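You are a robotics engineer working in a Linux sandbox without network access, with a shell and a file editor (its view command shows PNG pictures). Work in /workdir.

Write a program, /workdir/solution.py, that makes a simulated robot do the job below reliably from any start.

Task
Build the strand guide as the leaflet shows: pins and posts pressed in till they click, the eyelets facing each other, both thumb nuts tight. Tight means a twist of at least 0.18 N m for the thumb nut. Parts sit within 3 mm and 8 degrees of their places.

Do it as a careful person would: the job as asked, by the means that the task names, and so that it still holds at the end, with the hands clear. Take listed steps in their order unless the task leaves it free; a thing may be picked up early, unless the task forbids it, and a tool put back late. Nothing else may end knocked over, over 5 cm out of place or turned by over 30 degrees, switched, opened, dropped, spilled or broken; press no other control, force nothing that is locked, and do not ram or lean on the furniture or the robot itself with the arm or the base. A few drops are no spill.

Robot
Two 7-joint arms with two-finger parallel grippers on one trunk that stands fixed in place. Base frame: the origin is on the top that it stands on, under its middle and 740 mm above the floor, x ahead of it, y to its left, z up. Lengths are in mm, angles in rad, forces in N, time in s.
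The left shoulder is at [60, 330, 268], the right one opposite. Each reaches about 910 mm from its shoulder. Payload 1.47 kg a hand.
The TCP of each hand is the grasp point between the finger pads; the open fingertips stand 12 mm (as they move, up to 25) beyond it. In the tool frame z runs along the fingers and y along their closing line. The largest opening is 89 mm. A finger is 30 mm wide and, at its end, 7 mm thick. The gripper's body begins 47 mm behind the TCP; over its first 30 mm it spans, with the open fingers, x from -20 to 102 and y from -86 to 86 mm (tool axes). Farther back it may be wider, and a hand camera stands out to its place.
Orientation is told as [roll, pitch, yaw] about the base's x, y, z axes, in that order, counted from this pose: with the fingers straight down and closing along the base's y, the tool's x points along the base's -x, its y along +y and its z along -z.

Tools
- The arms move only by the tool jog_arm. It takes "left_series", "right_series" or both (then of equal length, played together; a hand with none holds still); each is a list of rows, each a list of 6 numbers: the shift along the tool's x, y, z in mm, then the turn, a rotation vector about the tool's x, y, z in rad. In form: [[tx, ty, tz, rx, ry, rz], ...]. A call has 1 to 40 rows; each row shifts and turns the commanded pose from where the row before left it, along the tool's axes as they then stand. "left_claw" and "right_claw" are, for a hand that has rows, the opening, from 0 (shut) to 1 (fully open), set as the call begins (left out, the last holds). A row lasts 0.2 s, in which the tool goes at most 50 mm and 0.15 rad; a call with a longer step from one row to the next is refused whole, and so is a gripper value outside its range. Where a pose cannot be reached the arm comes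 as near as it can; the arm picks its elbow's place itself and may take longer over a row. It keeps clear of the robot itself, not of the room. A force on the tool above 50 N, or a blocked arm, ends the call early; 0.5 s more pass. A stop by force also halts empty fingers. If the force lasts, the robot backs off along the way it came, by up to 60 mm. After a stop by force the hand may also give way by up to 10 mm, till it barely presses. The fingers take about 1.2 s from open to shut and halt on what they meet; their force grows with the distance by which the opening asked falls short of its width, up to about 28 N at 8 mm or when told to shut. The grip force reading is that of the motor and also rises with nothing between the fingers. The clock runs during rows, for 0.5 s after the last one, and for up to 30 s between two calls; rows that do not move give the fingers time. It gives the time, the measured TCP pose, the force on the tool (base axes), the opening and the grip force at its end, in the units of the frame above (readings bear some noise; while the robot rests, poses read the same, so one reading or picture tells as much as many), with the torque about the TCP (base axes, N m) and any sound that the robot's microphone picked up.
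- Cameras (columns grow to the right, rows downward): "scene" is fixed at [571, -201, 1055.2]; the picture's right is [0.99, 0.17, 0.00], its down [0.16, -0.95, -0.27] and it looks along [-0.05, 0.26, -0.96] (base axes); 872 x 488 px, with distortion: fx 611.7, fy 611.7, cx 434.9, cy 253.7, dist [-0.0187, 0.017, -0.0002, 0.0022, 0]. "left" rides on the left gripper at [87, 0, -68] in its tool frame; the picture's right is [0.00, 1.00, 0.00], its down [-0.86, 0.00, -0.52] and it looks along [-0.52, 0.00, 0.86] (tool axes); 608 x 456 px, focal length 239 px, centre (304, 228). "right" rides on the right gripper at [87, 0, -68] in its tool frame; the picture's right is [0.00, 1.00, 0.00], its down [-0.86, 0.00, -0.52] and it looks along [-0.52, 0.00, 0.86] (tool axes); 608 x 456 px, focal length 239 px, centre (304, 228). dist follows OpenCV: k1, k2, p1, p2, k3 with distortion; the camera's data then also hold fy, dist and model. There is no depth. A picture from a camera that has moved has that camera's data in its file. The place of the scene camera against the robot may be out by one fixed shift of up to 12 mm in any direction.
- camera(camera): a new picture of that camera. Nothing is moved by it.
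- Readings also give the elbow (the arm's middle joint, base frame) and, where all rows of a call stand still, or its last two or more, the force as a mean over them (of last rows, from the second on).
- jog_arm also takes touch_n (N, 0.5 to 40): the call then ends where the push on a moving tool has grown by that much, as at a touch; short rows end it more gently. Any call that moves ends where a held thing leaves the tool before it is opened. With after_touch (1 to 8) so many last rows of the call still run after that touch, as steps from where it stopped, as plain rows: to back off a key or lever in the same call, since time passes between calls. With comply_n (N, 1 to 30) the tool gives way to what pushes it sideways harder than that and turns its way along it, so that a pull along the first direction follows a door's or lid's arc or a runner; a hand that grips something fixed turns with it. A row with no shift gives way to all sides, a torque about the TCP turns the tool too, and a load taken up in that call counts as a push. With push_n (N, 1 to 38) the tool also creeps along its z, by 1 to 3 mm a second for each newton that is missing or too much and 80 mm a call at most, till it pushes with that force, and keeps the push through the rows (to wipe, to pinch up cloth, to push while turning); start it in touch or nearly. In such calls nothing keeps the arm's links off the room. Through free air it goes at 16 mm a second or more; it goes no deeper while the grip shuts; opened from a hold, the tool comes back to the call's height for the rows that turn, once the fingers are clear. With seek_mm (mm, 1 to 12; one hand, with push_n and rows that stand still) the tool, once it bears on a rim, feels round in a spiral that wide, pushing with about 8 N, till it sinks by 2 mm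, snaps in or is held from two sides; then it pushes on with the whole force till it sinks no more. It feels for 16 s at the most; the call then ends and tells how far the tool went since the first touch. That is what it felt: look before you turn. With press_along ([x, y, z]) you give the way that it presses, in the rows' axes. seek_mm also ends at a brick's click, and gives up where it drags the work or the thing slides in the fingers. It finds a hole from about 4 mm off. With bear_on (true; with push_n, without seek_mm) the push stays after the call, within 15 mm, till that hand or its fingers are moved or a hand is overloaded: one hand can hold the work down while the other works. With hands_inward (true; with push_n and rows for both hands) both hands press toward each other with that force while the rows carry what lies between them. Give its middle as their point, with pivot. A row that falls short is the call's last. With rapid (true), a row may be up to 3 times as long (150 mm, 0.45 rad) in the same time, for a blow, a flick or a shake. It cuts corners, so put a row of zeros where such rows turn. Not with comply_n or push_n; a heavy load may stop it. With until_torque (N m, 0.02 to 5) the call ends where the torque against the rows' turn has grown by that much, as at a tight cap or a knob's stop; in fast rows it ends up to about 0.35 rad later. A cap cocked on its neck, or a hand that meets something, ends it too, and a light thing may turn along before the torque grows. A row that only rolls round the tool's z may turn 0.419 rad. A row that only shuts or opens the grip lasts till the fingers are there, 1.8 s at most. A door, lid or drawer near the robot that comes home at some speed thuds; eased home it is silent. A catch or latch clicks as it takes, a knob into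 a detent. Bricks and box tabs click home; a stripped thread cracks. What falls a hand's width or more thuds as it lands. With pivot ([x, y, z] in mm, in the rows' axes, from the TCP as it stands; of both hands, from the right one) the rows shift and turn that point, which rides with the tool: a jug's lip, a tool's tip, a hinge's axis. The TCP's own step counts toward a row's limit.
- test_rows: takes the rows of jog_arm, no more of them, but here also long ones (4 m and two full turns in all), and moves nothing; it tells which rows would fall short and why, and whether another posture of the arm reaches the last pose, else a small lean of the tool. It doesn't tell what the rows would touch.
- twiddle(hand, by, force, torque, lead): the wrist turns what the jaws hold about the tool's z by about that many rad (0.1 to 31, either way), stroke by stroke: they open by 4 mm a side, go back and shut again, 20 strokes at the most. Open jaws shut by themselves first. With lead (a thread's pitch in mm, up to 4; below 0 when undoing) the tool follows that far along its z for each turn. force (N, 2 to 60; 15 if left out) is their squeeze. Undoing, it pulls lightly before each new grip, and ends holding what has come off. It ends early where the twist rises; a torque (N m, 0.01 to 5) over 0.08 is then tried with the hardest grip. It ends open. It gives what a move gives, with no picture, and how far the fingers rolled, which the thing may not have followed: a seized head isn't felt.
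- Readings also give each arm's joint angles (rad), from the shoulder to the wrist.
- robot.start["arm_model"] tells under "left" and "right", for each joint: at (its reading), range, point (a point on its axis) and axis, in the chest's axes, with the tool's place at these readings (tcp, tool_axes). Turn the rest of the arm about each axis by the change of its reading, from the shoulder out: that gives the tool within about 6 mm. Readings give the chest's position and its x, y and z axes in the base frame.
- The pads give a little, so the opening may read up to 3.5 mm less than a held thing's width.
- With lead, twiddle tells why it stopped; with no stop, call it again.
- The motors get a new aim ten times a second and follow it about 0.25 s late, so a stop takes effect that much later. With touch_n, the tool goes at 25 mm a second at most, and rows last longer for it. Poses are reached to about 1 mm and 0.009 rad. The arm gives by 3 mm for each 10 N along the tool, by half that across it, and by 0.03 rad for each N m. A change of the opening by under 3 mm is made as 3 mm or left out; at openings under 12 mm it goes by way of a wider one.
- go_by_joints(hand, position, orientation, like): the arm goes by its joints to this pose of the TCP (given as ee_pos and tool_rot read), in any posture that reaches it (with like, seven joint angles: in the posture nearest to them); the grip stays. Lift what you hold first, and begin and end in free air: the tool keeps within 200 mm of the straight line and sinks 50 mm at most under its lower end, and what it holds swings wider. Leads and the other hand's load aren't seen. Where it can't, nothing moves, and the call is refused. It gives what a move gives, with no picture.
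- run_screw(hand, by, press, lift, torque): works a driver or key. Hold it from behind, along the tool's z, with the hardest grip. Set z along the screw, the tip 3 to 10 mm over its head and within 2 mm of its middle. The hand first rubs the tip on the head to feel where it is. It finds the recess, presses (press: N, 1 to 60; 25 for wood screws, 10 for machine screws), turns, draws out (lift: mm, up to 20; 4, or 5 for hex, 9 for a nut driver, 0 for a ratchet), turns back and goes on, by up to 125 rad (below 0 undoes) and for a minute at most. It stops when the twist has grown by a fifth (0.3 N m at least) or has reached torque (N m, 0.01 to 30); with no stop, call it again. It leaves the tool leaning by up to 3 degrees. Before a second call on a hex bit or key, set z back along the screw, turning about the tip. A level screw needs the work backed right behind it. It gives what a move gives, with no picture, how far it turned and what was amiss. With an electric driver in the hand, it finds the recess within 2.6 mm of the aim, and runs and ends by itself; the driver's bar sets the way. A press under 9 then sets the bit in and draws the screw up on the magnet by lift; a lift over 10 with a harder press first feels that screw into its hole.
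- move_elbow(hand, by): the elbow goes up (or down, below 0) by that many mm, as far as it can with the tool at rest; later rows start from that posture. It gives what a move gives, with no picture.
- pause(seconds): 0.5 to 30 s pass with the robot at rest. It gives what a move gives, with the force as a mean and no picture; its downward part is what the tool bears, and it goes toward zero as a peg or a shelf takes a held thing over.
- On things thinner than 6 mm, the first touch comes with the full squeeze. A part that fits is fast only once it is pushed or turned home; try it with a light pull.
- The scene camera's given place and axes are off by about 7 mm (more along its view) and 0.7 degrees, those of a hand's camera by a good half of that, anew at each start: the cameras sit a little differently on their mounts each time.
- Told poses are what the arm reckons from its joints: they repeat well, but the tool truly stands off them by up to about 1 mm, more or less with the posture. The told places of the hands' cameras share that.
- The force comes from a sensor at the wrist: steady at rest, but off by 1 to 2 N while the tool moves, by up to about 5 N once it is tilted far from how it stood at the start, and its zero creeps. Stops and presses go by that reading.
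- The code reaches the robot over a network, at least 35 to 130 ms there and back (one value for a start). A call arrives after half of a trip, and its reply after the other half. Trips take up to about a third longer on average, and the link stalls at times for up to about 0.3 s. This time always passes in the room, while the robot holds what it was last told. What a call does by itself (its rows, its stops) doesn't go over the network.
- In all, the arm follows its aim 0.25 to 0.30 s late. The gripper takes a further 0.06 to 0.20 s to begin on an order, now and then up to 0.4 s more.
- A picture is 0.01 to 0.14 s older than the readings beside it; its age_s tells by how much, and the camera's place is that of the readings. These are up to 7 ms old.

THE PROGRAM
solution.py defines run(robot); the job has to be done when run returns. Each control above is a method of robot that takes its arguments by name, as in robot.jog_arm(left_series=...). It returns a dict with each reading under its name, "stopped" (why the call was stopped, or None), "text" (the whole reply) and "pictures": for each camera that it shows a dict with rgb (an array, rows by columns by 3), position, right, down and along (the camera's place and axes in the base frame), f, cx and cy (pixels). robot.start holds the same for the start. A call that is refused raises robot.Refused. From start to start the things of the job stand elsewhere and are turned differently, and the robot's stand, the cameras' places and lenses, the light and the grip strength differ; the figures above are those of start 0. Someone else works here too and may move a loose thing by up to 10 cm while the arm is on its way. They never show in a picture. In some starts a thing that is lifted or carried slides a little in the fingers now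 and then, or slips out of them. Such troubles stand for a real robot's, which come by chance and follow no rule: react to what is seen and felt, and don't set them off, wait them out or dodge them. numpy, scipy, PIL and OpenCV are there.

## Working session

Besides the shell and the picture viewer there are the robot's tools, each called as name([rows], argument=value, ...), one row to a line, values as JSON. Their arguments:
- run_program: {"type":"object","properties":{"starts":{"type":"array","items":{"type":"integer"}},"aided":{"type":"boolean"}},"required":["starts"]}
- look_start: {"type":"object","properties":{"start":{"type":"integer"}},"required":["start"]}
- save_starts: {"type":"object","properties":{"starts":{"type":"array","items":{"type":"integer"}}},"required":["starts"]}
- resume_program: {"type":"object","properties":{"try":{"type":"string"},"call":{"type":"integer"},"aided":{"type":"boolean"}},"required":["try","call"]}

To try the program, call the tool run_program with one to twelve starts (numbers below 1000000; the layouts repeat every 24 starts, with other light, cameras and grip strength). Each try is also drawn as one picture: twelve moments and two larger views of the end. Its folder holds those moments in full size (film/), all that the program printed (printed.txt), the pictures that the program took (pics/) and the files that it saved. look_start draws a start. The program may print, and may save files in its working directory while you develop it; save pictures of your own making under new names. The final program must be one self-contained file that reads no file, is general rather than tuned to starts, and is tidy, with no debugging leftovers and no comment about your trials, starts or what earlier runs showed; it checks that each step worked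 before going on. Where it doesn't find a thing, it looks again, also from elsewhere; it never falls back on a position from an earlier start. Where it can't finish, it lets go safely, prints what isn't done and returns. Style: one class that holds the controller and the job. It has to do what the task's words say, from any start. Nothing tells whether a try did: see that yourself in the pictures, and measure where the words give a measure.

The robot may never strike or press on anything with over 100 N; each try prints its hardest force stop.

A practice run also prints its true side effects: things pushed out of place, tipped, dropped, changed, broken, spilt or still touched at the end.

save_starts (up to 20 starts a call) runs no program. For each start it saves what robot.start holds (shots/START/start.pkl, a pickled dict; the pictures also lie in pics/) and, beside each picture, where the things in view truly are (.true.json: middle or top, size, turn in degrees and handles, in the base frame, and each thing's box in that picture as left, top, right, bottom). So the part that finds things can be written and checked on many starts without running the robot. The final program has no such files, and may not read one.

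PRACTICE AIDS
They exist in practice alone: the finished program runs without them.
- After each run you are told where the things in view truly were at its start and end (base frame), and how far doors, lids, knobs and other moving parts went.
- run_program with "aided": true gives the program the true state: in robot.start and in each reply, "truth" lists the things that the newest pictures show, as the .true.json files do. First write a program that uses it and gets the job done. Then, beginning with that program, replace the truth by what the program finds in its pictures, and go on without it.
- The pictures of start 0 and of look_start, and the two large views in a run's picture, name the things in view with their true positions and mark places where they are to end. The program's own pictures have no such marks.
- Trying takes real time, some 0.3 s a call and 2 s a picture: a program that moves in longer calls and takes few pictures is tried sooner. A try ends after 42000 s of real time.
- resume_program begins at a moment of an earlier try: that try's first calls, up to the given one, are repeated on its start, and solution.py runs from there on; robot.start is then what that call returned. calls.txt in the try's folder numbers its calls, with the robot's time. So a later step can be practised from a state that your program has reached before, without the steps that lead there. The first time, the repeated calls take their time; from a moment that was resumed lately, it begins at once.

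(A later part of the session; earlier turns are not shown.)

```bash
cd /workdir && ls && wc -l src/*.py dev.py && cat mk.sh && cat src/a_geometry.py
```

```text
__pycache__
dev.py
dev0.py
e.py
ed.py
final.py
geo1.py
geo2.py
kin.py
kin2.py
lib0.py
mk.sh
pics
runs
shots
sm.py
solution.py
src
start0
tmp
tools.py
vt.py
  329 src/a_geometry.py
  317 src/b_vision.py
  194 src/c_motion.py
  435 src/d_job.py
   72 dev.py
 1347 total
#!/bin/bash
# mk.sh [stop step] [resume state file]
cd /workdir
cat src/a_geometry.py src/b_vision.py src/c_motion.py src/d_job.py > final.py
{ cat final.py; echo "STOP=${1:-99}; RESUME='${2:-}'"; cat dev.py; } > solution.py
python3 -m py_compile solution.py
"""Builds the strand guide with two arms, guided by the hand cameras and by touch.

Lengths are in mm and angles in rad. A pose is a 4 x 4 matrix; a part's own frame
has its origin in the middle of its underside and its z up.
"""
from itertools import product
from types import SimpleNamespace as Record

import cv2
import numpy as np
from numpy.linalg import inv, norm
from scipy.optimize import least_squares
from scipy.spatial.transform import Rotation

HANDS = ("left", "right")
UP = np.array([0.0, 0.0, 1.0])
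FINGERS_DOWN = np.diag([-1.0, 1.0, -1.0])
FULL_OPENING = 88.8
CAMERA_PLACE = np.array([87.0, 0.0, -68.0])
CAMERA_PITCH = 0.543
HEADINGS = np.radians(np.arange(-180, 180, 10.0))

PIN_PLACES = [(30, 16.5), (-30, 16.5), (60, -16.5), (0, -16.5), (-60, -16.5)]
POST_PLACES = [(106, 0), (-106, 0)]
STUD_PLACES = [(75, 32), (-75, 32)]
BASE_TOP = 18.0
TRAY_FLOOR = 4.0
TRAY_RIM = 20.0
RACK_TOP = 15.0
TRAY_HALF = (128.0, 120.0)
LEAFLET_WIDTH = 420.0
# Cross-sections (y, z) of the leaflet's stand; the printed sheet joins the first two corners.
LEAFLET_SECTIONS = {
    "leaflet": np.array([(0.0, 4.0), (150.0, 264.0), (200.0, 0.0)]),
    "lying leaflet": np.array([(0.0, 198.0), (230.0, 4.0), (-35.0, 0.0)]),
}

# Solids are upright prisms (x, y, bottom, top, a, b): a box with half sides a and b, or
# a cylinder of radius a where b is 0. Marks are flat rings and squares (x, y, z, a, b).
SOLIDS = {
    "base": [(0, 0, 0, 18, 125, 52)] + [(x, y, 18, 58, 4, 0) for x, y in STUD_PLACES],
    "pin": [(0, 0, 0, 10, 4, 0), (0, 0, 10, 16, 8, 0), (0, 0, 16, 40, 4, 0)],
    "roller": [(0, 0, 0, 14, 18, 0)],
    "post": [(0, 0, 0, 10, 5, 5), (0, 0, 10, 34, 7, 13)],
    "sleeve": [(0, 0, 0, 22, 9, 0)],
    "guard": [(0, 2, 0, 5, 92, 44), (0, 12, 5, 25, 10, 0)],
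    "nut": [(0, 0, 0, 7, 9, 0), (0, 0, 7, 16, 13.3, 0)],
    "tray": [(side * (TRAY_HALF[0] - 1.5), 0, 0, TRAY_RIM, 1.5, TRAY_HALF[1]) for side in (-1, 1)]
    + [(0, side * (TRAY_HALF[1] - 1.5), 0, TRAY_RIM, TRAY_HALF[0], 1.5) for side in (-1, 1)],
}
MARKS = {
    "base": [(x, y, 18, 4.1, 0) for x, y in PIN_PLACES]
    + [(x, y, 18, 5.1, 5.1) for x, y in POST_PLACES],
    "roller": [(0, 0, 14, 9.5, 0), (0, 0, 14, 4.5, 0)],
    "sleeve": [(0, 0, 22, 4.7, 0)],
    "guard": [(x, y, 5, 5, 0) for x, y in PIN_PLACES + STUD_PLACES],
    "nut": [(0, 0, 16, 4, 0)],
}
# The solid by whose top a thing's colour is sought.
FACES = {kind: SOLIDS[kind][index] for kind, index in dict(
    base=0, pin=1, roller=0, post=1, sleeve=0, guard=0, nut=1).items()}
FACES["tray"] = (0, 0, 0, TRAY_RIM, *TRAY_HALF)
ROUND = ("pin", "roller", "sleeve", "nut")
# Likely errors of shifts and turns: of a thing that stands level, and of a camera's seat.
LEVEL = np.array([10, 10, 0, 0, 0, 0.3])
MOUNT_ERRORS = np.array([3, 3, 5, 0.006, 0.006, 0.006])

# How each part is handled. tips: height of the fingertips over its underside; width: what
# the grip reads on it; wide, loose: openings to take it and to let it go; waits, sits: height
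# of its underside in the tray and on the base; travel: from the first touch to its seat.
HANDLING = {
    "pin": Record(tips=17.0, width=8, wide=26, loose=22, waits=5, sits=8, travel=10),
    "roller": Record(tips=3.6, width=36, wide=52, loose=44, waits=4, sits=24, travel=24),
    "post": Record(tips=16.0, width=26, wide=42, loose=38, waits=5, sits=8, travel=10),
    "sleeve": Record(tips=7.5, width=18, wide=36, loose=30, waits=4, sits=18, travel=40),
    "guard": Record(tips=9.5, width=20, wide=40, loose=34, waits=20, sits=40, travel=18),
    "nut": Record(tips=3.0, width=26.5, wide=42, loose=38, waits=4, sits=52.4, travel=5.6),
}
# The least fit of outline and of colour by which a part is known, in the order of the search.
LEAST = dict(roller=(0.45, 0.5), post=(0.33, 0.5), guard=(0.3, 0.5), sleeve=(0.33, 0.2),
             pin=(0.3, 0.75), nut=(0.48, 0.6))
PRESSED = ("pin", "post")
STEPS = [(kind, place) for kind, places in (
    ("pin", PIN_PLACES), ("roller", PIN_PLACES), ("post", POST_PLACES), ("sleeve", STUD_PLACES),
    ("guard", [(0, 0)]), ("nut", STUD_PLACES)) for place in places]
CARRY_HEIGHT = 130.0
LEANS = (0.0, 0.26, 0.52, 0.7, -0.2)
# Bearings of the shoulder that turn the upper arm's bulge away from the work.
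TUCKED, SWUNG = -0.7, -3.02
POSTURES = (("left", False), ("left", True), ("right", False))
LOOKOUTS = (("left", (380, 230, 250)), ("right", (450, 0, 250)),
            ("right", (420, -330, 150)), ("left", (660, 300, 150)))


class Trouble(Exception):
    """A step did not work."""


# ---------------------------------------------------------------- poses

def frame(x=0.0, y=0.0, z=0.0, yaw=0.0):
    """Upright poses; the arguments broadcast."""
    x, y, z, yaw = np.broadcast_arrays(x, y, z, yaw)
    pose = np.zeros(x.shape + (4, 4))
    pose[..., 0, 0] = pose[..., 1, 1] = np.cos(yaw)
    pose[..., 1, 0], pose[..., 0, 1] = np.sin(yaw), -np.sin(yaw)
    pose[..., 2, 2] = pose[..., 3, 3] = 1
    pose[..., 0, 3], pose[..., 1, 3], pose[..., 2, 3] = x, y, z
    return pose


def rigid(axes, place):
    pose = np.eye(4)
    pose[:3, :3], pose[:3, 3] = axes, place
    return pose


def screw(step):
    """The pose made of a shift and a rotation vector."""
    return rigid(Rotation.from_rotvec(step[3:]).as_matrix(), step[:3])


def leaning(lean):
    """Tool axes with the camera on the +x side and the fingertips tipped toward that side."""
    c, s = np.cos(lean), np.sin(lean)
    return np.array([[c, 0, s], [0, -1, 0], [s, 0, -c]])


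def apply(pose, points):
    return points @ pose[..., :3, :3].swapaxes(-1, -2) + pose[..., None, :3, 3]


def raised(pose, by):
    return frame(z=by) @ pose


def yaw_of(pose):
    return np.arctan2(pose[..., 1, 0], pose[..., 0, 0])


def wrap(angle):
    return (angle + np.pi) % (2 * np.pi) - np.pi


def ramp(value, low, high):
    return np.clip((value - low) / (high - low), 0, 1)


def thing(kind, pose, solids=None):
    return Record(kind=kind, pose=pose, solids=solids or SOLIDS.get(kind, []), seated=False,
                  failed=[])


# ---------------------------------------------------------------- the arm

def chain(arm, joints):
    """Tool poses, joint points and joint axes for rows of joint angles."""
    turn = np.tile(np.eye(3), (len(joints), 1, 1))
    shift = np.tile(arm.chest, (len(joints), 1))
    points, axes = [], []
    for point, axis, angle in zip(arm.point, arm.axis, (joints - arm.at).T):
        points.append(turn @ point + shift)
        axes.append(turn @ axis)
        turn = turn @ Rotation.from_rotvec(np.outer(angle, axis)).as_matrix()
        shift = points[-1] - turn @ point
    tool = np.tile(np.eye(4), (len(joints), 1, 1))
    tool[:, :3, :3], tool[:, :3, 3] = turn @ arm.tool_axes.T, turn @ arm.tcp + shift
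    return tool, np.stack(points, 1), np.stack(axes, 1)


def solve(arm, poses, shoulder=None):
    """Joint angles for tool poses, with the elbow up, and which poses they reach.

    The shoulder faces the hand unless its bearing is given.
    """
    offset = poses[:, :2, 3] - arm.point[0, :2]
    bearing = np.arctan2(offset[:, 1], offset[:, 0])
    stretch = ramp(norm(offset, axis=1), 250, 850)
    joints = np.zeros((len(poses), 7))
    joints[:, 0], joints[:, 1], joints[:, 3] = bearing, 1.1 * stretch - 0.2, 2.5 - 1.5 * stretch
    joints[:, 5], joints[:, 6] = 1.0, wrap(bearing - yaw_of(poses))
    if shoulder is not None:
        joints[:, 0], joints[:, 2] = shoulder, bearing - shoulder
        joints[:, 1] *= np.sign(np.cos(shoulder))
    joints[:, ::2] *= np.sign(arm.axis_sign)
    free = [j for j in range(7) if j != (2 if shoulder is None else 0)]
    for _ in range(24):
        tool, points, axes = chain(arm, joints)
        turn = Rotation.from_matrix(poses[:, :3, :3] @ tool[:, :3, :3].swapaxes(1, 2))
        error = np.c_[poses[:, :3, 3] - tool[:, :3, 3], 250 * turn.as_rotvec()]
        slopes = np.concatenate([np.cross(axes, tool[:, None, :3, 3] - points), 250 * axes], 2)
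        slopes = slopes[:, free]
        damping = (9 + 0.2 * (error ** 2).sum(1))[:, None, None] * np.eye(6)
        step = np.linalg.solve(slopes @ slopes.swapaxes(1, 2) + damping, slopes @ error[..., None])
        joints[:, free] += step[..., 0]
        joints[:, 6] = wrap(joints[:, 6])
        joints[:, 3] = np.maximum(joints[:, 3], 0.5)
    return joints, norm(error, axis=1) < 0.5


def strain(arm, joints):
    """A cost that rises near joint limits, a straight elbow and a straight or twisted wrist."""
    slack = np.minimum(joints - arm.range[:, 0], arm.range[:, 1] - joints)[:, [1, 3, 4, 5, 6]]
    return (4 * (ramp(slack, 0.3, 0.1) ** 2).sum(1) + 100 * (slack.min(1) < 0.07)
            + 8 * ramp(joints[:, 3], 1.1, 0.55) ** 2 + 8 * ramp(joints[:, 5], 0.5, 0.1) ** 2
            + 8 * ramp(abs(joints[:, 4]), 0.6, 1.6) ** 2)


def tip_depth(opening):
    """How far the fingertips stand beyond the TCP."""
    return 24.9 - 13.3 * (opening / FULL_OPENING) ** 2.6


def stance(handling, lean, offset):
    """The tool's pose for a grasp, in the frame of the part, with the camera on its +x side."""
    tip = tip_depth(handling.width)
    return rigid(leaning(lean), (offset + 15.4 * lean - tip * np.sin(lean), 0,
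                                 handling.tips + tip * np.cos(lean) + 15 * abs(np.sin(lean))))


def finger_solids(opening):
    """The fingers and the linkage behind them as boxes in the tool's frame."""
    tip = tip_depth(opening)
    boxes = [(0, 0, -130, tip - 40, 18, opening / 2 + 50)]
    for side in (-1, 1):
        boxes.append((0, side * (opening / 2 + 3.8), tip - 13, tip, 15, 3.8))
        boxes.append((0, side * (opening / 2 + 6), tip - 40, tip - 13, 15, 6))
    return boxes


def finger_points(opening):
    """Points on the faces of both fingers, in the tool's frame."""
    rim = [(0, 0), (7.6, 0), (11.5, 13), (0, 13), (12, 25), (12, 37), (28, 45)]
    return np.array([(x, side * (opening / 2 + y), tip_depth(opening) - z)
                     for side in (-1, 1) for y, z in rim for x in (-15, -7.5, 0, 7.5, 15)])


def arm_spheres(arm, joints):
    """Middles and radii of spheres that cover the arm and the hand's body, and the tool poses."""
    tool, points, axes = chain(arm, joints)
    shoulder, upper, elbow, wrist, flange = (points[:, j] for j in (1, 2, 3, 4, 6))
    side, hinge, reach = axes[:, 1], axes[:, 3], -np.sign(arm.axis_sign) * axes[:, 4]
    spheres = [(shoulder - 70 * side, 64), (shoulder + 0.375 * (upper - shoulder) - 60 * side, 70)]
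    spheres += [(shoulder + t * (upper - shoulder), 48) for t in (0.3, 0.5, 0.7, 0.9)]
    spheres += [(elbow + v * hinge, 58) for v in (0, 45, 85)]
    spheres += [(elbow + t * (wrist - elbow) + v * hinge, 58) for t, v in ((0.15, 65), (0.3, 35))]
    spheres += [(wrist + u * reach, 46) for u in (60, 120, 180)]
    spheres += [(wrist, 62), ((wrist + flange) / 2, 55), (flange, 50)]
    body = [(0, 0, -105, 44), (0, 30, -68, 21), (0, -30, -68, 21), (0, 60, -68, 21),
            (0, -60, -68, 21), (50, 0, -80, 20), (84, 0, -68, 24)]
    spheres += [(apply(tool, np.array([b[:3]]))[:, 0], b[3]) for b in body]
    return np.stack([s[0] for s in spheres], 1), np.array([s[1] for s in spheres]), tool


# ---------------------------------------------------------------- solids

def gap_to(item, points):
    """Distance of points from a thing, counting the room under it as taken."""
    local = apply(inv(item.pose), points)
    if item.kind in LEAFLET_SECTIONS:
        corners = LEAFLET_SECTIONS[item.kind]
        across, inside = np.inf, True
        for a, b in zip(corners, np.roll(corners, 1, 0)):
            offset, edge = local[..., 1:] - a, b - a
            foot = np.clip(offset @ edge / (edge @ edge), 0, 1)[..., None] * edge
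            across = np.minimum(across, norm(offset - foot, axis=-1))
            inside = inside & (offset @ [-edge[1], edge[0]] > 0)
        return join(np.where(inside, -across, across), abs(local[..., 0]) - LEAFLET_WIDTH / 2)
    gap = np.inf
    for x, y, _, top, a, b in item.solids:
        dx, dy = abs(local[..., 0] - x), abs(local[..., 1] - y)
        flat = join(dx - a, dy - b) if b else np.hypot(dx, dy) - a
        gap = np.minimum(gap, join(flat, local[..., 2] - top))
    return gap


def join(one, other):
    """Signed distance from the overlap of two shapes that are bounded at right angles."""
    return (np.hypot(np.maximum(one, 0), np.maximum(other, 0))
            + np.minimum(np.maximum(one, other), 0))


def hidden(points, eye, pose, solids, grow):
    """Which points the solids, grown by that much, hide from the eye."""
    local = apply(inv(pose), np.vstack([points, eye]))
    start, ray = local[:-1], local[-1] - local[:-1] + 1e-9
    covered = np.zeros(len(points), bool)
    for x, y, bottom, top, a, b in solids:
        origin = start - (x, y, (bottom + top) / 2)
        half = np.array([a, b or a, (top - bottom) / 2]) + grow
        ends = (-half - origin) / ray, (half - origin) / ray
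        enter, leave = np.minimum(*ends).max(1), np.maximum(*ends).min(1)
        if not b:
            square = (ray[:, :2] ** 2).sum(1)
            middle = -(origin[:, :2] * ray[:, :2]).sum(1) / square
            spread = middle ** 2 - ((origin[:, :2] ** 2).sum(1) - half[0] ** 2) / square
            spread = np.sqrt(np.maximum(spread, 0))
            enter, leave = np.maximum(enter, middle - spread), np.minimum(leave, middle + spread)
        covered |= np.maximum(enter, 0) < np.minimum(leave, 1)
    return covered


def border(x, y, z, a, b, step):
    """Points round a level ring or rectangle, and their tangents."""
    if not b:
        angle = np.linspace(0, 2 * np.pi, max(12, int(2 * np.pi * a / step)), endpoint=False)
        c, s = np.cos(angle), np.sin(angle)
        return np.c_[x + a * c, y + a * s, z + 0 * c], np.c_[-s, c, 0 * c]
    corners = np.array([(x + a, y + b, z), (x - a, y + b, z), (x - a, y - b, z), (x + a, y - b, z)])
    return merged([line(p, q, step) for p, q in zip(corners, np.roll(corners, 1, 0))])


def line(start, end, step):
    length = norm(np.subtract(end, start))
    count = max(3, int(length / step))
    tangent = np.subtract(end, start) / length
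    along = (np.arange(count) + 1) / (count + 1) * length
    return start + along[:, None] * tangent, np.tile(tangent, (count, 1))


def merged(pieces):
    return tuple(np.concatenate(column) for column in zip(*pieces))


def hull(solids):
    """Points round the lower rims of solids."""
    return np.vstack([border(x, y, bottom, a, b, 25)[0] for x, y, bottom, _, a, b in solids])
```

```bash
cd /workdir && cat src/c_motion.py
```

```text
class StrandGuide:
    """The controller and the job."""

    def __init__(self, robot):
        self.robot = robot
        self.state = robot.start
        self.arms = {}
        for hand in HANDS:
            arm = Record(**{key: np.array(value, float)
                            for key, value in robot.start["arm_model"][hand].items()})
            arm.chest = np.array(robot.start["chest position"], float)
            arm.axis_sign = arm.axis[0, 2]
            self.arms[hand] = arm
        self.aim = {hand: self.tool(hand) for hand in HANDS}
        self.swung = {hand: False for hand in HANDS}
        self.mount = {hand: np.eye(4) for hand in HANDS}
        self.carried = None
        self.clicked = False
        self.leaflet = None
        self.base = None
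        self.trays = []
        self.racks = []
        self.parts = []

    # ------------------------------------------------------------ readings

    def call(self, name, **arguments):
        self.state = getattr(self.robot, name)(**arguments)
        self.clicked |= "snap" in self.state["text"] or "click" in self.state["text"]

    def tool(self, hand):
        axes = Rotation.from_euler("xyz", self.state[hand + "_tool_rot"]).as_matrix()
        return rigid(axes @ FINGERS_DOWN, self.state[hand + "_ee_pos"])

    def joints(self, hand):
        return np.array(self.state[hand + "_joint angles"])

    def force(self, hand):
        return np.array(self.state[hand + "_ft_force"])

    def opening(self, hand):
        return float(np.clip(self.state[hand + "_gripper_width"], 0, FULL_OPENING))

    def things(self, without=None):
        known = [self.base] + self.trays + self.racks + self.parts
        return [item for item in known if item is not None and item is not without]

    # ------------------------------------------------------------ short moves

    def move(self, hand, pose, step=40.0, **options):
        """Goes straight to a pose; tells whether it got there without a stop."""
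        start = self.aim[hand]
        turn = Rotation.from_matrix(start[:3, :3].T @ pose[:3, :3]).as_rotvec()
        shift = pose[:3, 3] - start[:3, 3]
        count = int(np.clip(np.ceil(max(norm(shift) / step, norm(turn) / 0.14)), 1, 39))
        axes = [start[:3, :3] @ Rotation.from_rotvec(turn * i / count).as_matrix()
                for i in range(count)]
        rows = [[*(a.T @ shift / count), *(turn / count)] for a in axes] + [[0.0] * 6]
        self.call("jog_arm", **{hand + "_series": np.array(rows).tolist()}, **options)
        self.aim[hand] = pose.copy()
        if self.state["stopped"]:
            self.aim[hand][:3, 3] = self.tool(hand)[:3, 3]
        return not self.state["stopped"]

    def shift(self, hand, by, **options):
        return self.move(hand, frame(*by) @ self.aim[hand], **options)

    def settle(self, hand, pose):
        """Trims the hand's place in free air by what its reading is off."""
        for _ in range(2):
            error = pose[:3, 3] - self.tool(hand)[:3, 3]
            if norm(error) > 0.7:
                self.shift(hand, error)

    def grip(self, hand, opening):
        self.call("jog_arm", **{hand + "_series": [[0.0] * 6],
                                hand + "_claw": min(1.0, opening / FULL_OPENING)})

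    # ------------------------------------------------------------ planned moves

    def gaps(self, hand, joints, opening, without=None, load=None):
        """The least room round the arm, and round the fingers and what they hold."""
        middles, radii, tool = arm_spheres(self.arms[hand], joints)
        tips = finger_points(opening) if load is None else np.vstack([finger_points(opening), load])
        tips = apply(tool, tips)
        room = middles[..., 2] - radii
        tip_room = tips[..., 2].min(1) + 4
        for name in HANDS:
            column = np.hypot(*(middles[:, -10:, :2] - self.arms[name].point[0, :2]).T).T - 62
            room[:, -10:] = np.minimum(room[:, -10:],
                                       join(column, middles[:, -10:, 2] - 330) - radii[-10:])
        trunk = np.hypot(middles[..., 0] - 40, middles[..., 1]) - 45 - radii
        other = HANDS[1 - HANDS.index(hand)]
        others, sizes, _ = arm_spheres(self.arms[other], self.joints(other)[None])
        apart = norm(middles[:, :, None] - others[0], axis=-1) - sizes
        room = np.minimum(room, np.minimum(trunk, apart.min(2) - radii - 15))
        if self.leaflet:
            room = np.minimum(room, gap_to(self.leaflet, middles) - radii)
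            room[:, 0] = np.minimum(room[:, 0], gap_to(self.leaflet, tips).min(1))
        for item in self.things(without):
            reach = max(np.hypot(s[0], s[1]) + np.hypot(s[4], s[5]) for s in item.solids) + 140
            near = norm(tool[:, :3, 3] - item.pose[:3, 3], axis=1) < reach
            if near.any():
                body = gap_to(item, middles[near, -7:]) - radii[-7:]
                tip_room[near] = np.minimum(tip_room[near], np.minimum(
                    gap_to(item, tips[near]).min(1), body.min(1)))
        return room.min(1), tip_room

    def rate(self, hand, poses, swung, opening, without=None):
        """The cost of holding the tool at each of these poses, and the joint angles."""
        shoulder = SWUNG if swung else None if self.leaflet or self.base else TUCKED
        joints, reached = solve(self.arms[hand], poses, shoulder)
        cost = np.full(len(poses), 1000.0)
        if reached.any():
            room, tip_room = self.gaps(hand, joints[reached], opening, without)
            cost[reached] = (strain(self.arms[hand], joints[reached])
                             + 6 * ramp(room, 35, 5) ** 2 + 1.5 * np.maximum(5 - room, 0)
                             + 6 * ramp(tip_room, 6, 1) ** 2 + 15 * np.maximum(1 - tip_room, 0))
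        return cost, joints

    def hop(self, hand, joints, pose=None, splits=2):
        """Goes by the joints to that posture, in shorter legs where the robot refuses."""
        goal = chain(self.arms[hand], joints[None])[0][0] if pose is None else pose
        orientation = Rotation.from_matrix(goal[:3, :3] @ FINGERS_DOWN).as_euler("xyz")
        try:
            self.call("go_by_joints", hand=hand, position=goal[:3, 3].tolist(),
                      orientation=orientation.tolist(), like=joints.tolist())
        except self.robot.Refused:
            return bool(splits
                        and self.hop(hand, (self.joints(hand) + joints) / 2, None, splits - 1)
                        and self.hop(hand, joints, pose, splits - 1))
        there = norm(self.tool(hand)[:3, 3] - goal[:3, 3]) < 12 and not self.state["stopped"]
        if pose is not None or not there:
            self.call("pause", seconds=0.5)
        self.aim[hand] = goal.copy() if there else self.tool(hand)
        return there

    def follow(self, hand, goal, pose=None):
        """Takes the lowest way to a posture that leaves room all along."""
        start = self.joints(hand)
        lift = np.eye(7)[1] * (1 if self.swung[hand] else -1)
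        ways = [[start, goal]]
        for by in (0.12, 0.25, 0.4, 0.6):
            ways += [[start, (start + goal) / 2 + by * lift, goal],
                     [start, start + by * lift, goal + by * lift, goal]]
        carried = self.carried if self.carried and self.carried.hand == hand else None
        load = carried and apply(carried.held, hull(carried.solids))
        best, best_room = None, -np.inf
        for way in ways:
            path = np.vstack([np.linspace(a, b, 24) for a, b in zip(way, way[1:])])
            room = np.minimum(*self.gaps(hand, path, self.opening(hand), carried, load))
            if room.min() > best_room + 2:
                best, best_room = way, room.min()
            if best_room > min(18, room[0] - 3, room[-1] - 3):
                break
        return (all(self.hop(hand, joints) for joints in best[1:-1])
                and self.hop(hand, goal, pose))

    def go(self, hand, pose, shoulder=None):
        joints, reached = solve(self.arms[hand], pose[None], SWUNG if self.swung[hand] else shoulder)
        return bool(reached[0]) and self.follow(hand, joints[0], pose)

    def swing(self, hand):
        """Turns the shoulder half way round, or back, with the hand high up."""
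        sign = -self.arms[hand].axis_sign
        postures = [np.array([sign * a, 0.3, -sign * a, 1.0, 0, 1.3, 0])
                    for a in np.linspace(-TUCKED, -SWUNG, 7)]
        postures += [postures[-1] - np.eye(7)[1] * by for by in (0.3, 0.6)]
        if self.swung[hand]:
            postures.reverse()
        self.follow(hand, postures[0])
        for joints in postures[1:]:
            self.hop(hand, joints)
        self.swung[hand] = bool(abs(self.joints(hand)[0]) > 1.5)

    def park(self, hand):
        """Takes the hand up and aside, out of the other one's way."""
        side = np.sign(self.arms[hand].point[0, 1])
        if self.tool(hand)[2, 3] < 400 or side * self.tool(hand)[1, 3] < 380:
            self.go(hand, frame(560, side * 430, 450, -side * 0.6) @ rigid(leaning(0.3), 0), TUCKED)

    def hover(self, hand, target, distance, heading=None, leans=(0.15, 0.38, 0.6)):
        """Brings the hand's camera over a point; tells whether it could."""
        sight = np.array([-np.sin(CAMERA_PITCH - 0.16), 0, np.cos(CAMERA_PITCH - 0.16)])
        stands = np.array([rigid(leaning(lean), -leaning(lean) @ (CAMERA_PLACE + distance * sight))
                           for lean in leans])
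        poses = (frame(*target, HEADINGS)[:, None] @ stands).reshape(-1, 4, 4)
        cost, joints = self.rate(hand, poses, self.swung[hand], self.opening(hand))
        cost += np.tile(20 * (np.array(leans) - 0.38) ** 2, len(HEADINGS))
        cost += 0.3 * abs(joints - self.joints(hand)).max(1)
        if heading is not None:
            cost += 3 * abs(wrap(yaw_of(poses) - heading))
        best = cost.argmin()
        return cost[best] < 30 and self.follow(hand, joints[best], poses[best])
```

```bash
cd /workdir && cat src/d_job.py
```

```text
    def use(self, hand, swung=None):
        """Makes this the working hand."""
        self.park(HANDS[1 - HANDS.index(hand)])
        if swung is not None and swung != self.swung[hand]:
            self.swing(hand)

    # ------------------------------------------------------------ looking

    def look(self, hand):
        picture = self.robot.camera(camera=hand)["pictures"][hand]
        if self.carried:
            self.carried.pose = self.tool(self.carried.hand) @ self.carried.held
        view = make_view(picture, self.tool(hand), self.opening(hand), self.mount[hand])
        view.hand = hand
        return view

    def look_down(self, target, distance, heading=None):
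        """A view of a place from above, by the working hand or the nearer one that gets there."""
        hands = sorted(HANDS, key=lambda hand: abs(target[1] - self.arms[hand].point[0, 1]))
        for hand in [self.carried.hand] if self.carried else hands:
            self.use(hand)
            if self.hover(hand, target, distance, heading):
                if not self.carried and self.opening(hand) < 80:
                    self.grip(hand, FULL_OPENING)
                return self.look(hand)
        raise Trouble("no hand can look at %s" % np.round(target))

    def screens(self, without=None):
        """The things that may stand in the way of a view."""
        return self.things(without) + [self.leaflet] * bool(self.leaflet)

    def block_leaflet(self, view):
        if not self.leaflet:
            return
        corners = LEAFLET_SECTIONS[self.leaflet.kind]
        section = np.linspace(corners, np.roll(corners, 1, 0), 12).reshape(-1, 2)
        points = [(x * LEAFLET_WIDTH, y, z) for x in np.linspace(-0.5, 0.5, 15) for y, z in section]
        block(view, apply(self.leaflet.pose, np.array(points)))

    def find_bench(self, views):
        """Finds the leaflet, the base and the trays; tells whether all are there."""
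        def best(items, least):
            return sorted((item for item in items if merit(item) > least), key=merit, reverse=True)

        if not self.leaflet:
            found = [item for kind in LEAFLET_SECTIONS
                     for item in find_large(views, kind, 0, (350, 100), 300)]
            self.leaflet = next(iter(best(found, 0.5)), None)
        for view in views:
            self.block_leaflet(view)
        self.base, self.trays = None, []
        screens = self.screens()
        found = find_large(views, "base", 0, (450, 0), 350, 3, screens)
        self.base = next(iter(best(found, 0.42)), None)
        found = find_large(views, "tray", 0, (500, 0), 520, 6, screens)
        self.trays = best([item for item in found if item.fit > 0.28], 0.42)[:2]
        return self.leaflet and self.base and len(self.trays) == 2

    def survey(self):
        """Finds everything, and gauges both hand cameras on the empty base."""
        for hand in HANDS:
            self.shift(hand, UP * max(0, 400 - self.tool(hand)[2, 3]))
        views = []
        for hand, target in LOOKOUTS:
            self.use(hand)
            if self.hover(hand, target, 500):
                views.append(self.look(hand))
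                if len(views) > 1 and self.find_bench(views):
                    break
        if not self.base or not self.trays:
            raise Trouble("the base and the trays are not in sight")
        for hand in reversed(HANDS):
            self.gauge(hand)
            for view in views:
                view.pose = view.told @ self.mount[view.hand]
            if self.leaflet:
                fit([view for view in views if view.hand == hand], self.leaflet, (), LEVEL,
                    (7, 5, 3, 2, 1.5))
        for tray in sorted(self.trays, key=lambda item: -item.pose[1, 3]):
            view = self.look_down(tray.pose[:3, 3], 290)
            for found in find_large([view], "tray", 0, tray.pose[:3, 3], 120):
                if found.fit > 0.25:
                    tray.pose = found.pose
            self.take_stock(view, tray.pose[:3, 3], 180)
        for kind in HANDLING:
            self.search(kind)
        for kind in PRESSED:
            row = sorted(tuple(part.pose[:2, 3]) for part in self.loose(kind))
            if len(row) > 1:
                along = np.subtract(row[-1], row[0])
                pose = frame(*np.mean(row, 0), 0, np.arctan2(along[1], along[0]))
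                self.racks.append(thing("rack", pose, [(0, 0, 0, RACK_TOP, norm(along) / 2 + 22, 15)]))

    def gauge(self, hand):
        """Works out how the hand's camera sits, from views of the base from several sides."""
        self.use(hand)
        views = []
        for turn, distance in ((-1.6, 280), (0.0, 230), (-1.6, 190), (3.1, 230)):
            middle = self.base.pose[:3, 3]
            if self.hover(hand, middle, distance, yaw_of(self.base.pose) + turn):
                views.append(self.look(hand))
                if len(views) == 1:
                    self.find_base(views[0])
        self.mount[hand], pose = fit_mount(views, self.base.pose)
        self.shift_base(pose)

    def shift_base(self, pose):
        self.base.pose = pose
        for part in self.parts:
            if part.seated:
                part.pose = pose @ part.place

    def find_base(self, view):
        """Finds the base in a view although it may have been moved."""
        self.block_leaflet(view)
        found = find_large([view], "base", 0, self.base.pose[:3, 3], 130, 1, self.screens(self.base))
        if not found or found[0].fit < 0.2:
            raise Trouble("the base is not in sight")
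        self.shift_base(found[0].pose)

    def measure_base(self, view):
        """Pins the base down from a close view; returns how far it has moved."""
        before, base = self.base.pose, thing("base", self.base.pose)
        base.fit = locate(view, base, self.screens(self.base), 5, 0.03)
        if base.fit < 0.42:
            raise Trouble("the base is not where it was")
        self.shift_base(base.pose)
        return norm(base.pose[:3, 3] - before[:3, 3])

    def rest_height(self, kind, place):
        """How high the underside of a loose part is at that place."""
        for tray in self.trays:
            if (abs(apply(inv(tray.pose), place[None])[0, :2]) < TRAY_HALF).all():
                return HANDLING[kind].waits
        return BASE_TOP if gap_to(self.base, place[None] * (1, 1, 0))[0] < 0 else 0.0

    def loose(self, kind):
        return [part for part in self.parts if part.kind == kind and not part.seated]

    def missing(self, kind):
        return sum(k == kind for k, _ in STEPS) - sum(part.kind == kind for part in self.parts)

    def take_stock(self, view, middle, reach):
        """Notes afresh which loose parts stand round a place."""
        self.parts = [part for part in self.parts if part.seated or not in_sight(view, part)
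                      or norm(part.pose[:2, 3] - middle[:2]) > reach]
        for kind, (least_fit, least_colour) in LEAST.items():
            if not self.missing(kind):
                continue
            height, screens = HANDLING[kind].waits, self.screens()
            found = (find_large([view], kind, height, middle, reach, 1, screens) if kind == "guard"
                     else find_small(view, kind, height, middle, reach, screens))
            for part in sorted(found, key=merit, reverse=True):
                place = part.pose[:3, 3]
                if (part.fit > least_fit and part.colour > least_colour and self.missing(kind)
                        and all(gap_to(other, place[None])[0] > 2 for other in self.parts)):
                    eye, level = view.pose[:3, 3], self.rest_height(kind, place)
                    part.pose[:3, 3] += (place - eye) * (level - height) / (height - eye[2])
                    self.parts.append(part)

    def search(self, kind, near=None):
        """Looks over the bench from several sides till all parts of a kind are known."""
        places = [item.pose[:3, 3] for item in self.trays + [self.base]]
        if near is not None:
            places = [near * (1, 1, 0)] + sorted(places, key=lambda place: norm(place - near))
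        for heading in (None, 0.0, np.pi / 2, -np.pi / 2):
            for place in places:
                if not self.missing(kind):
                    return
                self.take_stock(self.look_down(place, 300, heading), place, 230)

    def measure_load(self, view):
        """Finds how the carried part sits in the fingers."""
        part = self.carried
        before = part.pose
        part.fit = match(view, part, part.pose[None], soft=False)[0]
        return before

    # ------------------------------------------------------------ choosing a grasp

    def seat(self, kind, place):
        return self.base.pose @ frame(*place, HANDLING[kind].sits)

    def rate_reach(self, hand, swung, poses, opening, part):
        """The cost of coming down to each of these tool poses from the carrying height."""
        high = poses.copy()
        high[:, 2, 3] = CARRY_HEIGHT
        cost, joints = self.rate(hand, np.vstack([poses, high]), swung, opening, part)
        return cost.reshape(2, -1).max(0), joints[len(poses):]

    def plan(self, part, place):
        """The cheapest way to take a part and to set it: the hand, its posture and its grasp."""
        handling = HANDLING[part.kind]
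        stances = [(lean, offset) for lean in LEANS
                   for offset in ((0, -4, 4) if part.kind == "roller" else (0,))]
        turns = np.array([0, np.pi]) if part.kind == "post" else HEADINGS
        axis = frame(*part.solids[-1][:2])
        grasps = np.array([axis @ frame(yaw=turns) @ stance(handling, *s) for s in stances])
        extra = np.array([3 * abs(lean) + 6 * lean ** 2 + 0.1 * abs(offset)
                          for lean, offset in stances])
        headings = yaw_of(part.pose @ grasps)
        extra = extra[:, None] + sum(8 * np.cos(headings - yaw) ** 8 for yaw in part.failed)
        options = []
        for hand, swung in POSTURES:
            take, put = (
                self.rate_reach(hand, swung, pose @ grasps.reshape(-1, 4, 4), opening, part)[0]
                .reshape(len(stances), -1) for pose, opening in (
                    (part.pose, handling.wide), (self.seat(part.kind, place), handling.loose)))
            cost = take + (put if part.kind == "guard" else put.min(1, keepdims=True))
            cost += extra + 3 * (swung != self.swung[hand])
            cost += 0.01 * abs(part.pose[1, 3] - self.arms[hand].point[0, 1])
            best = np.unravel_index(cost.argmin(), cost.shape)
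            options.append(Record(cost=cost[best], hand=hand, swung=swung, grasp=grasps[best]))
        return min(options, key=lambda option: option.cost)

    # ------------------------------------------------------------ taking and setting parts

    def come_over(self, hand, pose):
        high = raised(pose, CARRY_HEIGHT - pose[2, 3])
        if not self.go(hand, high):
            raise Trouble("the hand cannot get over its place")

    def rise(self, hand):
        self.shift(hand, UP * max(0, CARRY_HEIGHT - self.aim[hand][2, 3]), step=20)

    def holds(self, hand, kind):
        return -4 < self.opening(hand) - HANDLING[kind].width < 2.5

    def pick(self, kind, place):
        """Takes a loose part of that kind, in a grasp that suits its place on the base."""
        loose = self.loose(kind)
        if not loose:
            raise Trouble("no loose %s is in sight" % kind)
        part = min(loose, key=lambda item: norm(item.pose[:3, 3] - self.base.pose[:3, 3]))
        way = self.plan(part, place)
        hand = way.hand
        self.use(hand, way.swung)
        self.grip(hand, HANDLING[kind].wide)
        self.come_over(hand, part.pose @ way.grasp)
        self.move(hand, raised(part.pose @ way.grasp, 42), step=25)
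        part.fit = locate(self.look(hand), part, self.screens(part), 6, 0.06 * (kind not in ROUND))
        if part.fit < 0.28:
            self.parts.remove(part)
            raise Trouble("the %s is not where it was" % kind)
        pose = part.pose @ way.grasp
        self.move(hand, raised(pose, 30))
        self.settle(hand, raised(pose, 30))
        part.failed.append(yaw_of(pose))
        if not self.shift(hand, -30 * UP, step=6, touch_n=8):
            raise Trouble("the fingers met something beside the %s" % kind)
        self.grip(hand, 0)
        if not self.holds(hand, kind):
            self.grip(hand, HANDLING[kind].wide)
            self.parts.remove(part)
            raise Trouble("the fingers missed the %s" % kind)
        part.hand, part.held = hand, inv(self.tool(hand)) @ part.pose
        part.held[1, 3] -= apply(part.held, np.array([[*part.solids[-1][:2], 0]]))[0, 1]
        self.carried = part
        self.rise(hand)

    def check_load(self):
        if not self.holds(self.carried.hand, self.carried.kind):
            part, self.carried = self.carried, None
            self.parts.remove(part)
            raise Trouble("the %s has left the fingers" % part.kind)

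    def put(self, place):
        """Sets the carried part on its place, and checks that it sits there."""
        part = self.carried
        hand, kind, handling = part.hand, part.kind, HANDLING[part.kind]
        self.check_load()
        turns = frame(yaw={"post": np.array([0, np.pi]), "guard": np.zeros(1)}.get(kind, HEADINGS))
        poses = self.seat(kind, place) @ turns @ inv(part.held)
        cost, joints = self.rate_reach(hand, self.swung[hand], poses, handling.loose, part)
        middle = self.base.pose[:3, 3] - self.base.pose[:3, 1] * 60
        cost += 0.01 * norm(apply(poses, CAMERA_PLACE[None])[:, 0, :2] - middle[:2], axis=1)
        turn = turns[(cost + 0.1 * abs(joints - self.joints(hand)).max(1)).argmin()]

        def goal(height=0.0):
            return raised(self.seat(kind, place) @ turn @ inv(part.held), height)

        self.come_over(hand, goal())
        for height in (handling.travel + 10, handling.travel + 4):
            self.check_load()
            view = self.look(hand)
            self.measure_base(view)
            self.measure_load(view)
            self.move(hand, goal(height), step=15)
        self.settle(hand, goal(handling.travel + 4))
        self.feed(hand, goal()[2, 3])
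        self.grip(hand, handling.loose)
        self.carried = None
        part.place = frame(*place, handling.sits)
        part.seated, part.pose = True, self.seat(kind, place)
        self.rise(hand)
        self.confirm(part)

    def feed(self, hand, level):
        """Feels the carried part onto its seat, where the TCP is at that level."""
        kind = self.carried.kind
        zero, travel = self.force(hand), HANDLING[kind].travel

        def left():
            return self.tool(hand)[2, 3] - level

        self.clicked = False
        for _ in range(4):
            self.shift(hand, -UP * (left() + 2), step=2, touch_n=4)
            self.press(hand, zero, 5)
            if left() < (travel - 3 if kind in PRESSED else 2):
                break
            self.call("jog_arm", **{hand + "_series": [[0.0] * 6] * 3}, push_n=10, seek_mm=4,
                      press_along=(-self.aim[hand][2, :3]).tolist())
            self.aim[hand][:3, 3] = self.tool(hand)[:3, 3]
        else:
            self.ease(hand, zero)
            raise Trouble("the %s does not go on" % kind)
        if kind in PRESSED:
            self.press(hand, zero, 40)
            self.shift(hand, -2 * UP)
        self.ease(hand, zero)
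        if kind in PRESSED and not self.clicked:
            raise Trouble("the %s did not click" % kind)

    def press(self, hand, zero, most):
        """Pushes down in short steps, giving way to the sides, till a click or that force."""
        for _ in range(20):
            force = self.force(hand) - zero
            if self.clicked or force[2] > most:
                break
            self.shift(hand, (force[0] / 2.2, force[1] / 2.2, -3 if most > 10 else -1.5))

    def ease(self, hand, zero):
        """Gives way till the hand no longer pushes."""
        self.move(hand, rigid(self.aim[hand][:3, :3], self.tool(hand)[:3, 3]))
        for _ in range(6):
            force = self.force(hand) - zero
            if norm(force) < 3:
                break
            self.shift(hand, force / 2.2)

    def confirm(self, part):
        view = self.look(part.hand)
        self.measure_base(view)
        seen = thing(part.kind, part.pose)
        seen.fit = locate(view, seen, self.screens(part), 3)
        return seen

    # ------------------------------------------------------------ tightening

    def tighten(self, nut):
        """Runs a nut down its stud till it is tight."""
        handling = HANDLING["nut"]
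        upright = frame(yaw=HEADINGS) @ stance(handling, 0, 0)
        options = []
        for hand, swung in POSTURES:
            cost, joints = self.rate_reach(hand, swung, raised(nut.pose @ upright, -5),
                                           handling.loose, nut)
            for count in (16, 11, 7):
                sweeps = (np.arange(len(HEADINGS))[:, None] - np.arange(count)) % len(HEADINGS)
                total = (cost[sweeps].max(1) + 100 * (np.ptp(joints[sweeps, 6], axis=1) > 3.2)
                         + 2 * (16 - count) + 3 * (swung != self.swung[hand]) + (hand != nut.hand))
                options.append(Record(cost=total.min(), hand=hand, swung=swung, count=count,
                                      grasp=upright[total.argmin()]))
        way = min(options, key=lambda option: option.cost)
        hand, stroke = way.hand, np.radians(10) * (way.count - 1)
        self.use(hand, way.swung)
        self.grip(hand, handling.loose)
        self.come_over(hand, nut.pose @ way.grasp)
        self.move(hand, raised(nut.pose @ way.grasp, 30), step=25)
        self.measure_base(self.look(hand))
        self.move(hand, raised(nut.pose @ way.grasp, 22))
        self.settle(hand, raised(nut.pose @ way.grasp, 22))
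        if not self.shift(hand, -20 * UP, step=4, touch_n=8):
            raise Trouble("the fingers met something beside the nut")
        start = self.aim[hand].copy()
        for _ in range(8 if stroke > 2.5 else 60):
            self.call("twiddle", hand=hand, by=15 if stroke > 2.5 else stroke, force=15,
                      torque=0.25, lead=1.25)
            self.aim[hand] = self.tool(hand)
            if "torque" in (self.state["stopped"] or ""):
                break
            start[2, 3] = self.aim[hand][2, 3]
            self.move(hand, start)
        else:
            raise Trouble("the nut does not get tight")
        nut.place[2, 3] = 45
        self.rise(hand)
        self.confirm(nut)

    # ------------------------------------------------------------ the job

    def regroup(self, kind):
        """Looks afresh for what has been lost."""
        near = min((self.tool(hand)[:3, 3] for hand in HANDS), key=lambda place: place[2])
        for hand in HANDS:
            self.rise(hand)
        if self.carried:
            self.find_base(self.look_down(self.base.pose[:3, 3], 300))
        else:
            self.search(kind, near)

    def install(self, kind, place):
        for _ in range(3):
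            try:
                if not self.carried:
                    self.pick(kind, place)
                part = self.carried
                self.put(place)
                break
            except Trouble as trouble:
                print("Trying again: %s." % trouble)
                self.regroup(kind)
        else:
            raise Trouble("the %s could not be set" % kind)
        if kind == "nut":
            self.tighten(part)

    def build(self):
        steps = list(STEPS)
        try:
            self.survey()
            while steps:
                self.install(*steps[0])
                steps.pop(0)
        except Trouble as trouble:
            print("Stopped: %s. Not done: %s." % (trouble, ", ".join(kind for kind, _ in steps)))
        for hand in HANDS:
            self.rise(hand)
            self.park(hand)


def run(robot):
    StrandGuide(robot).build()
```

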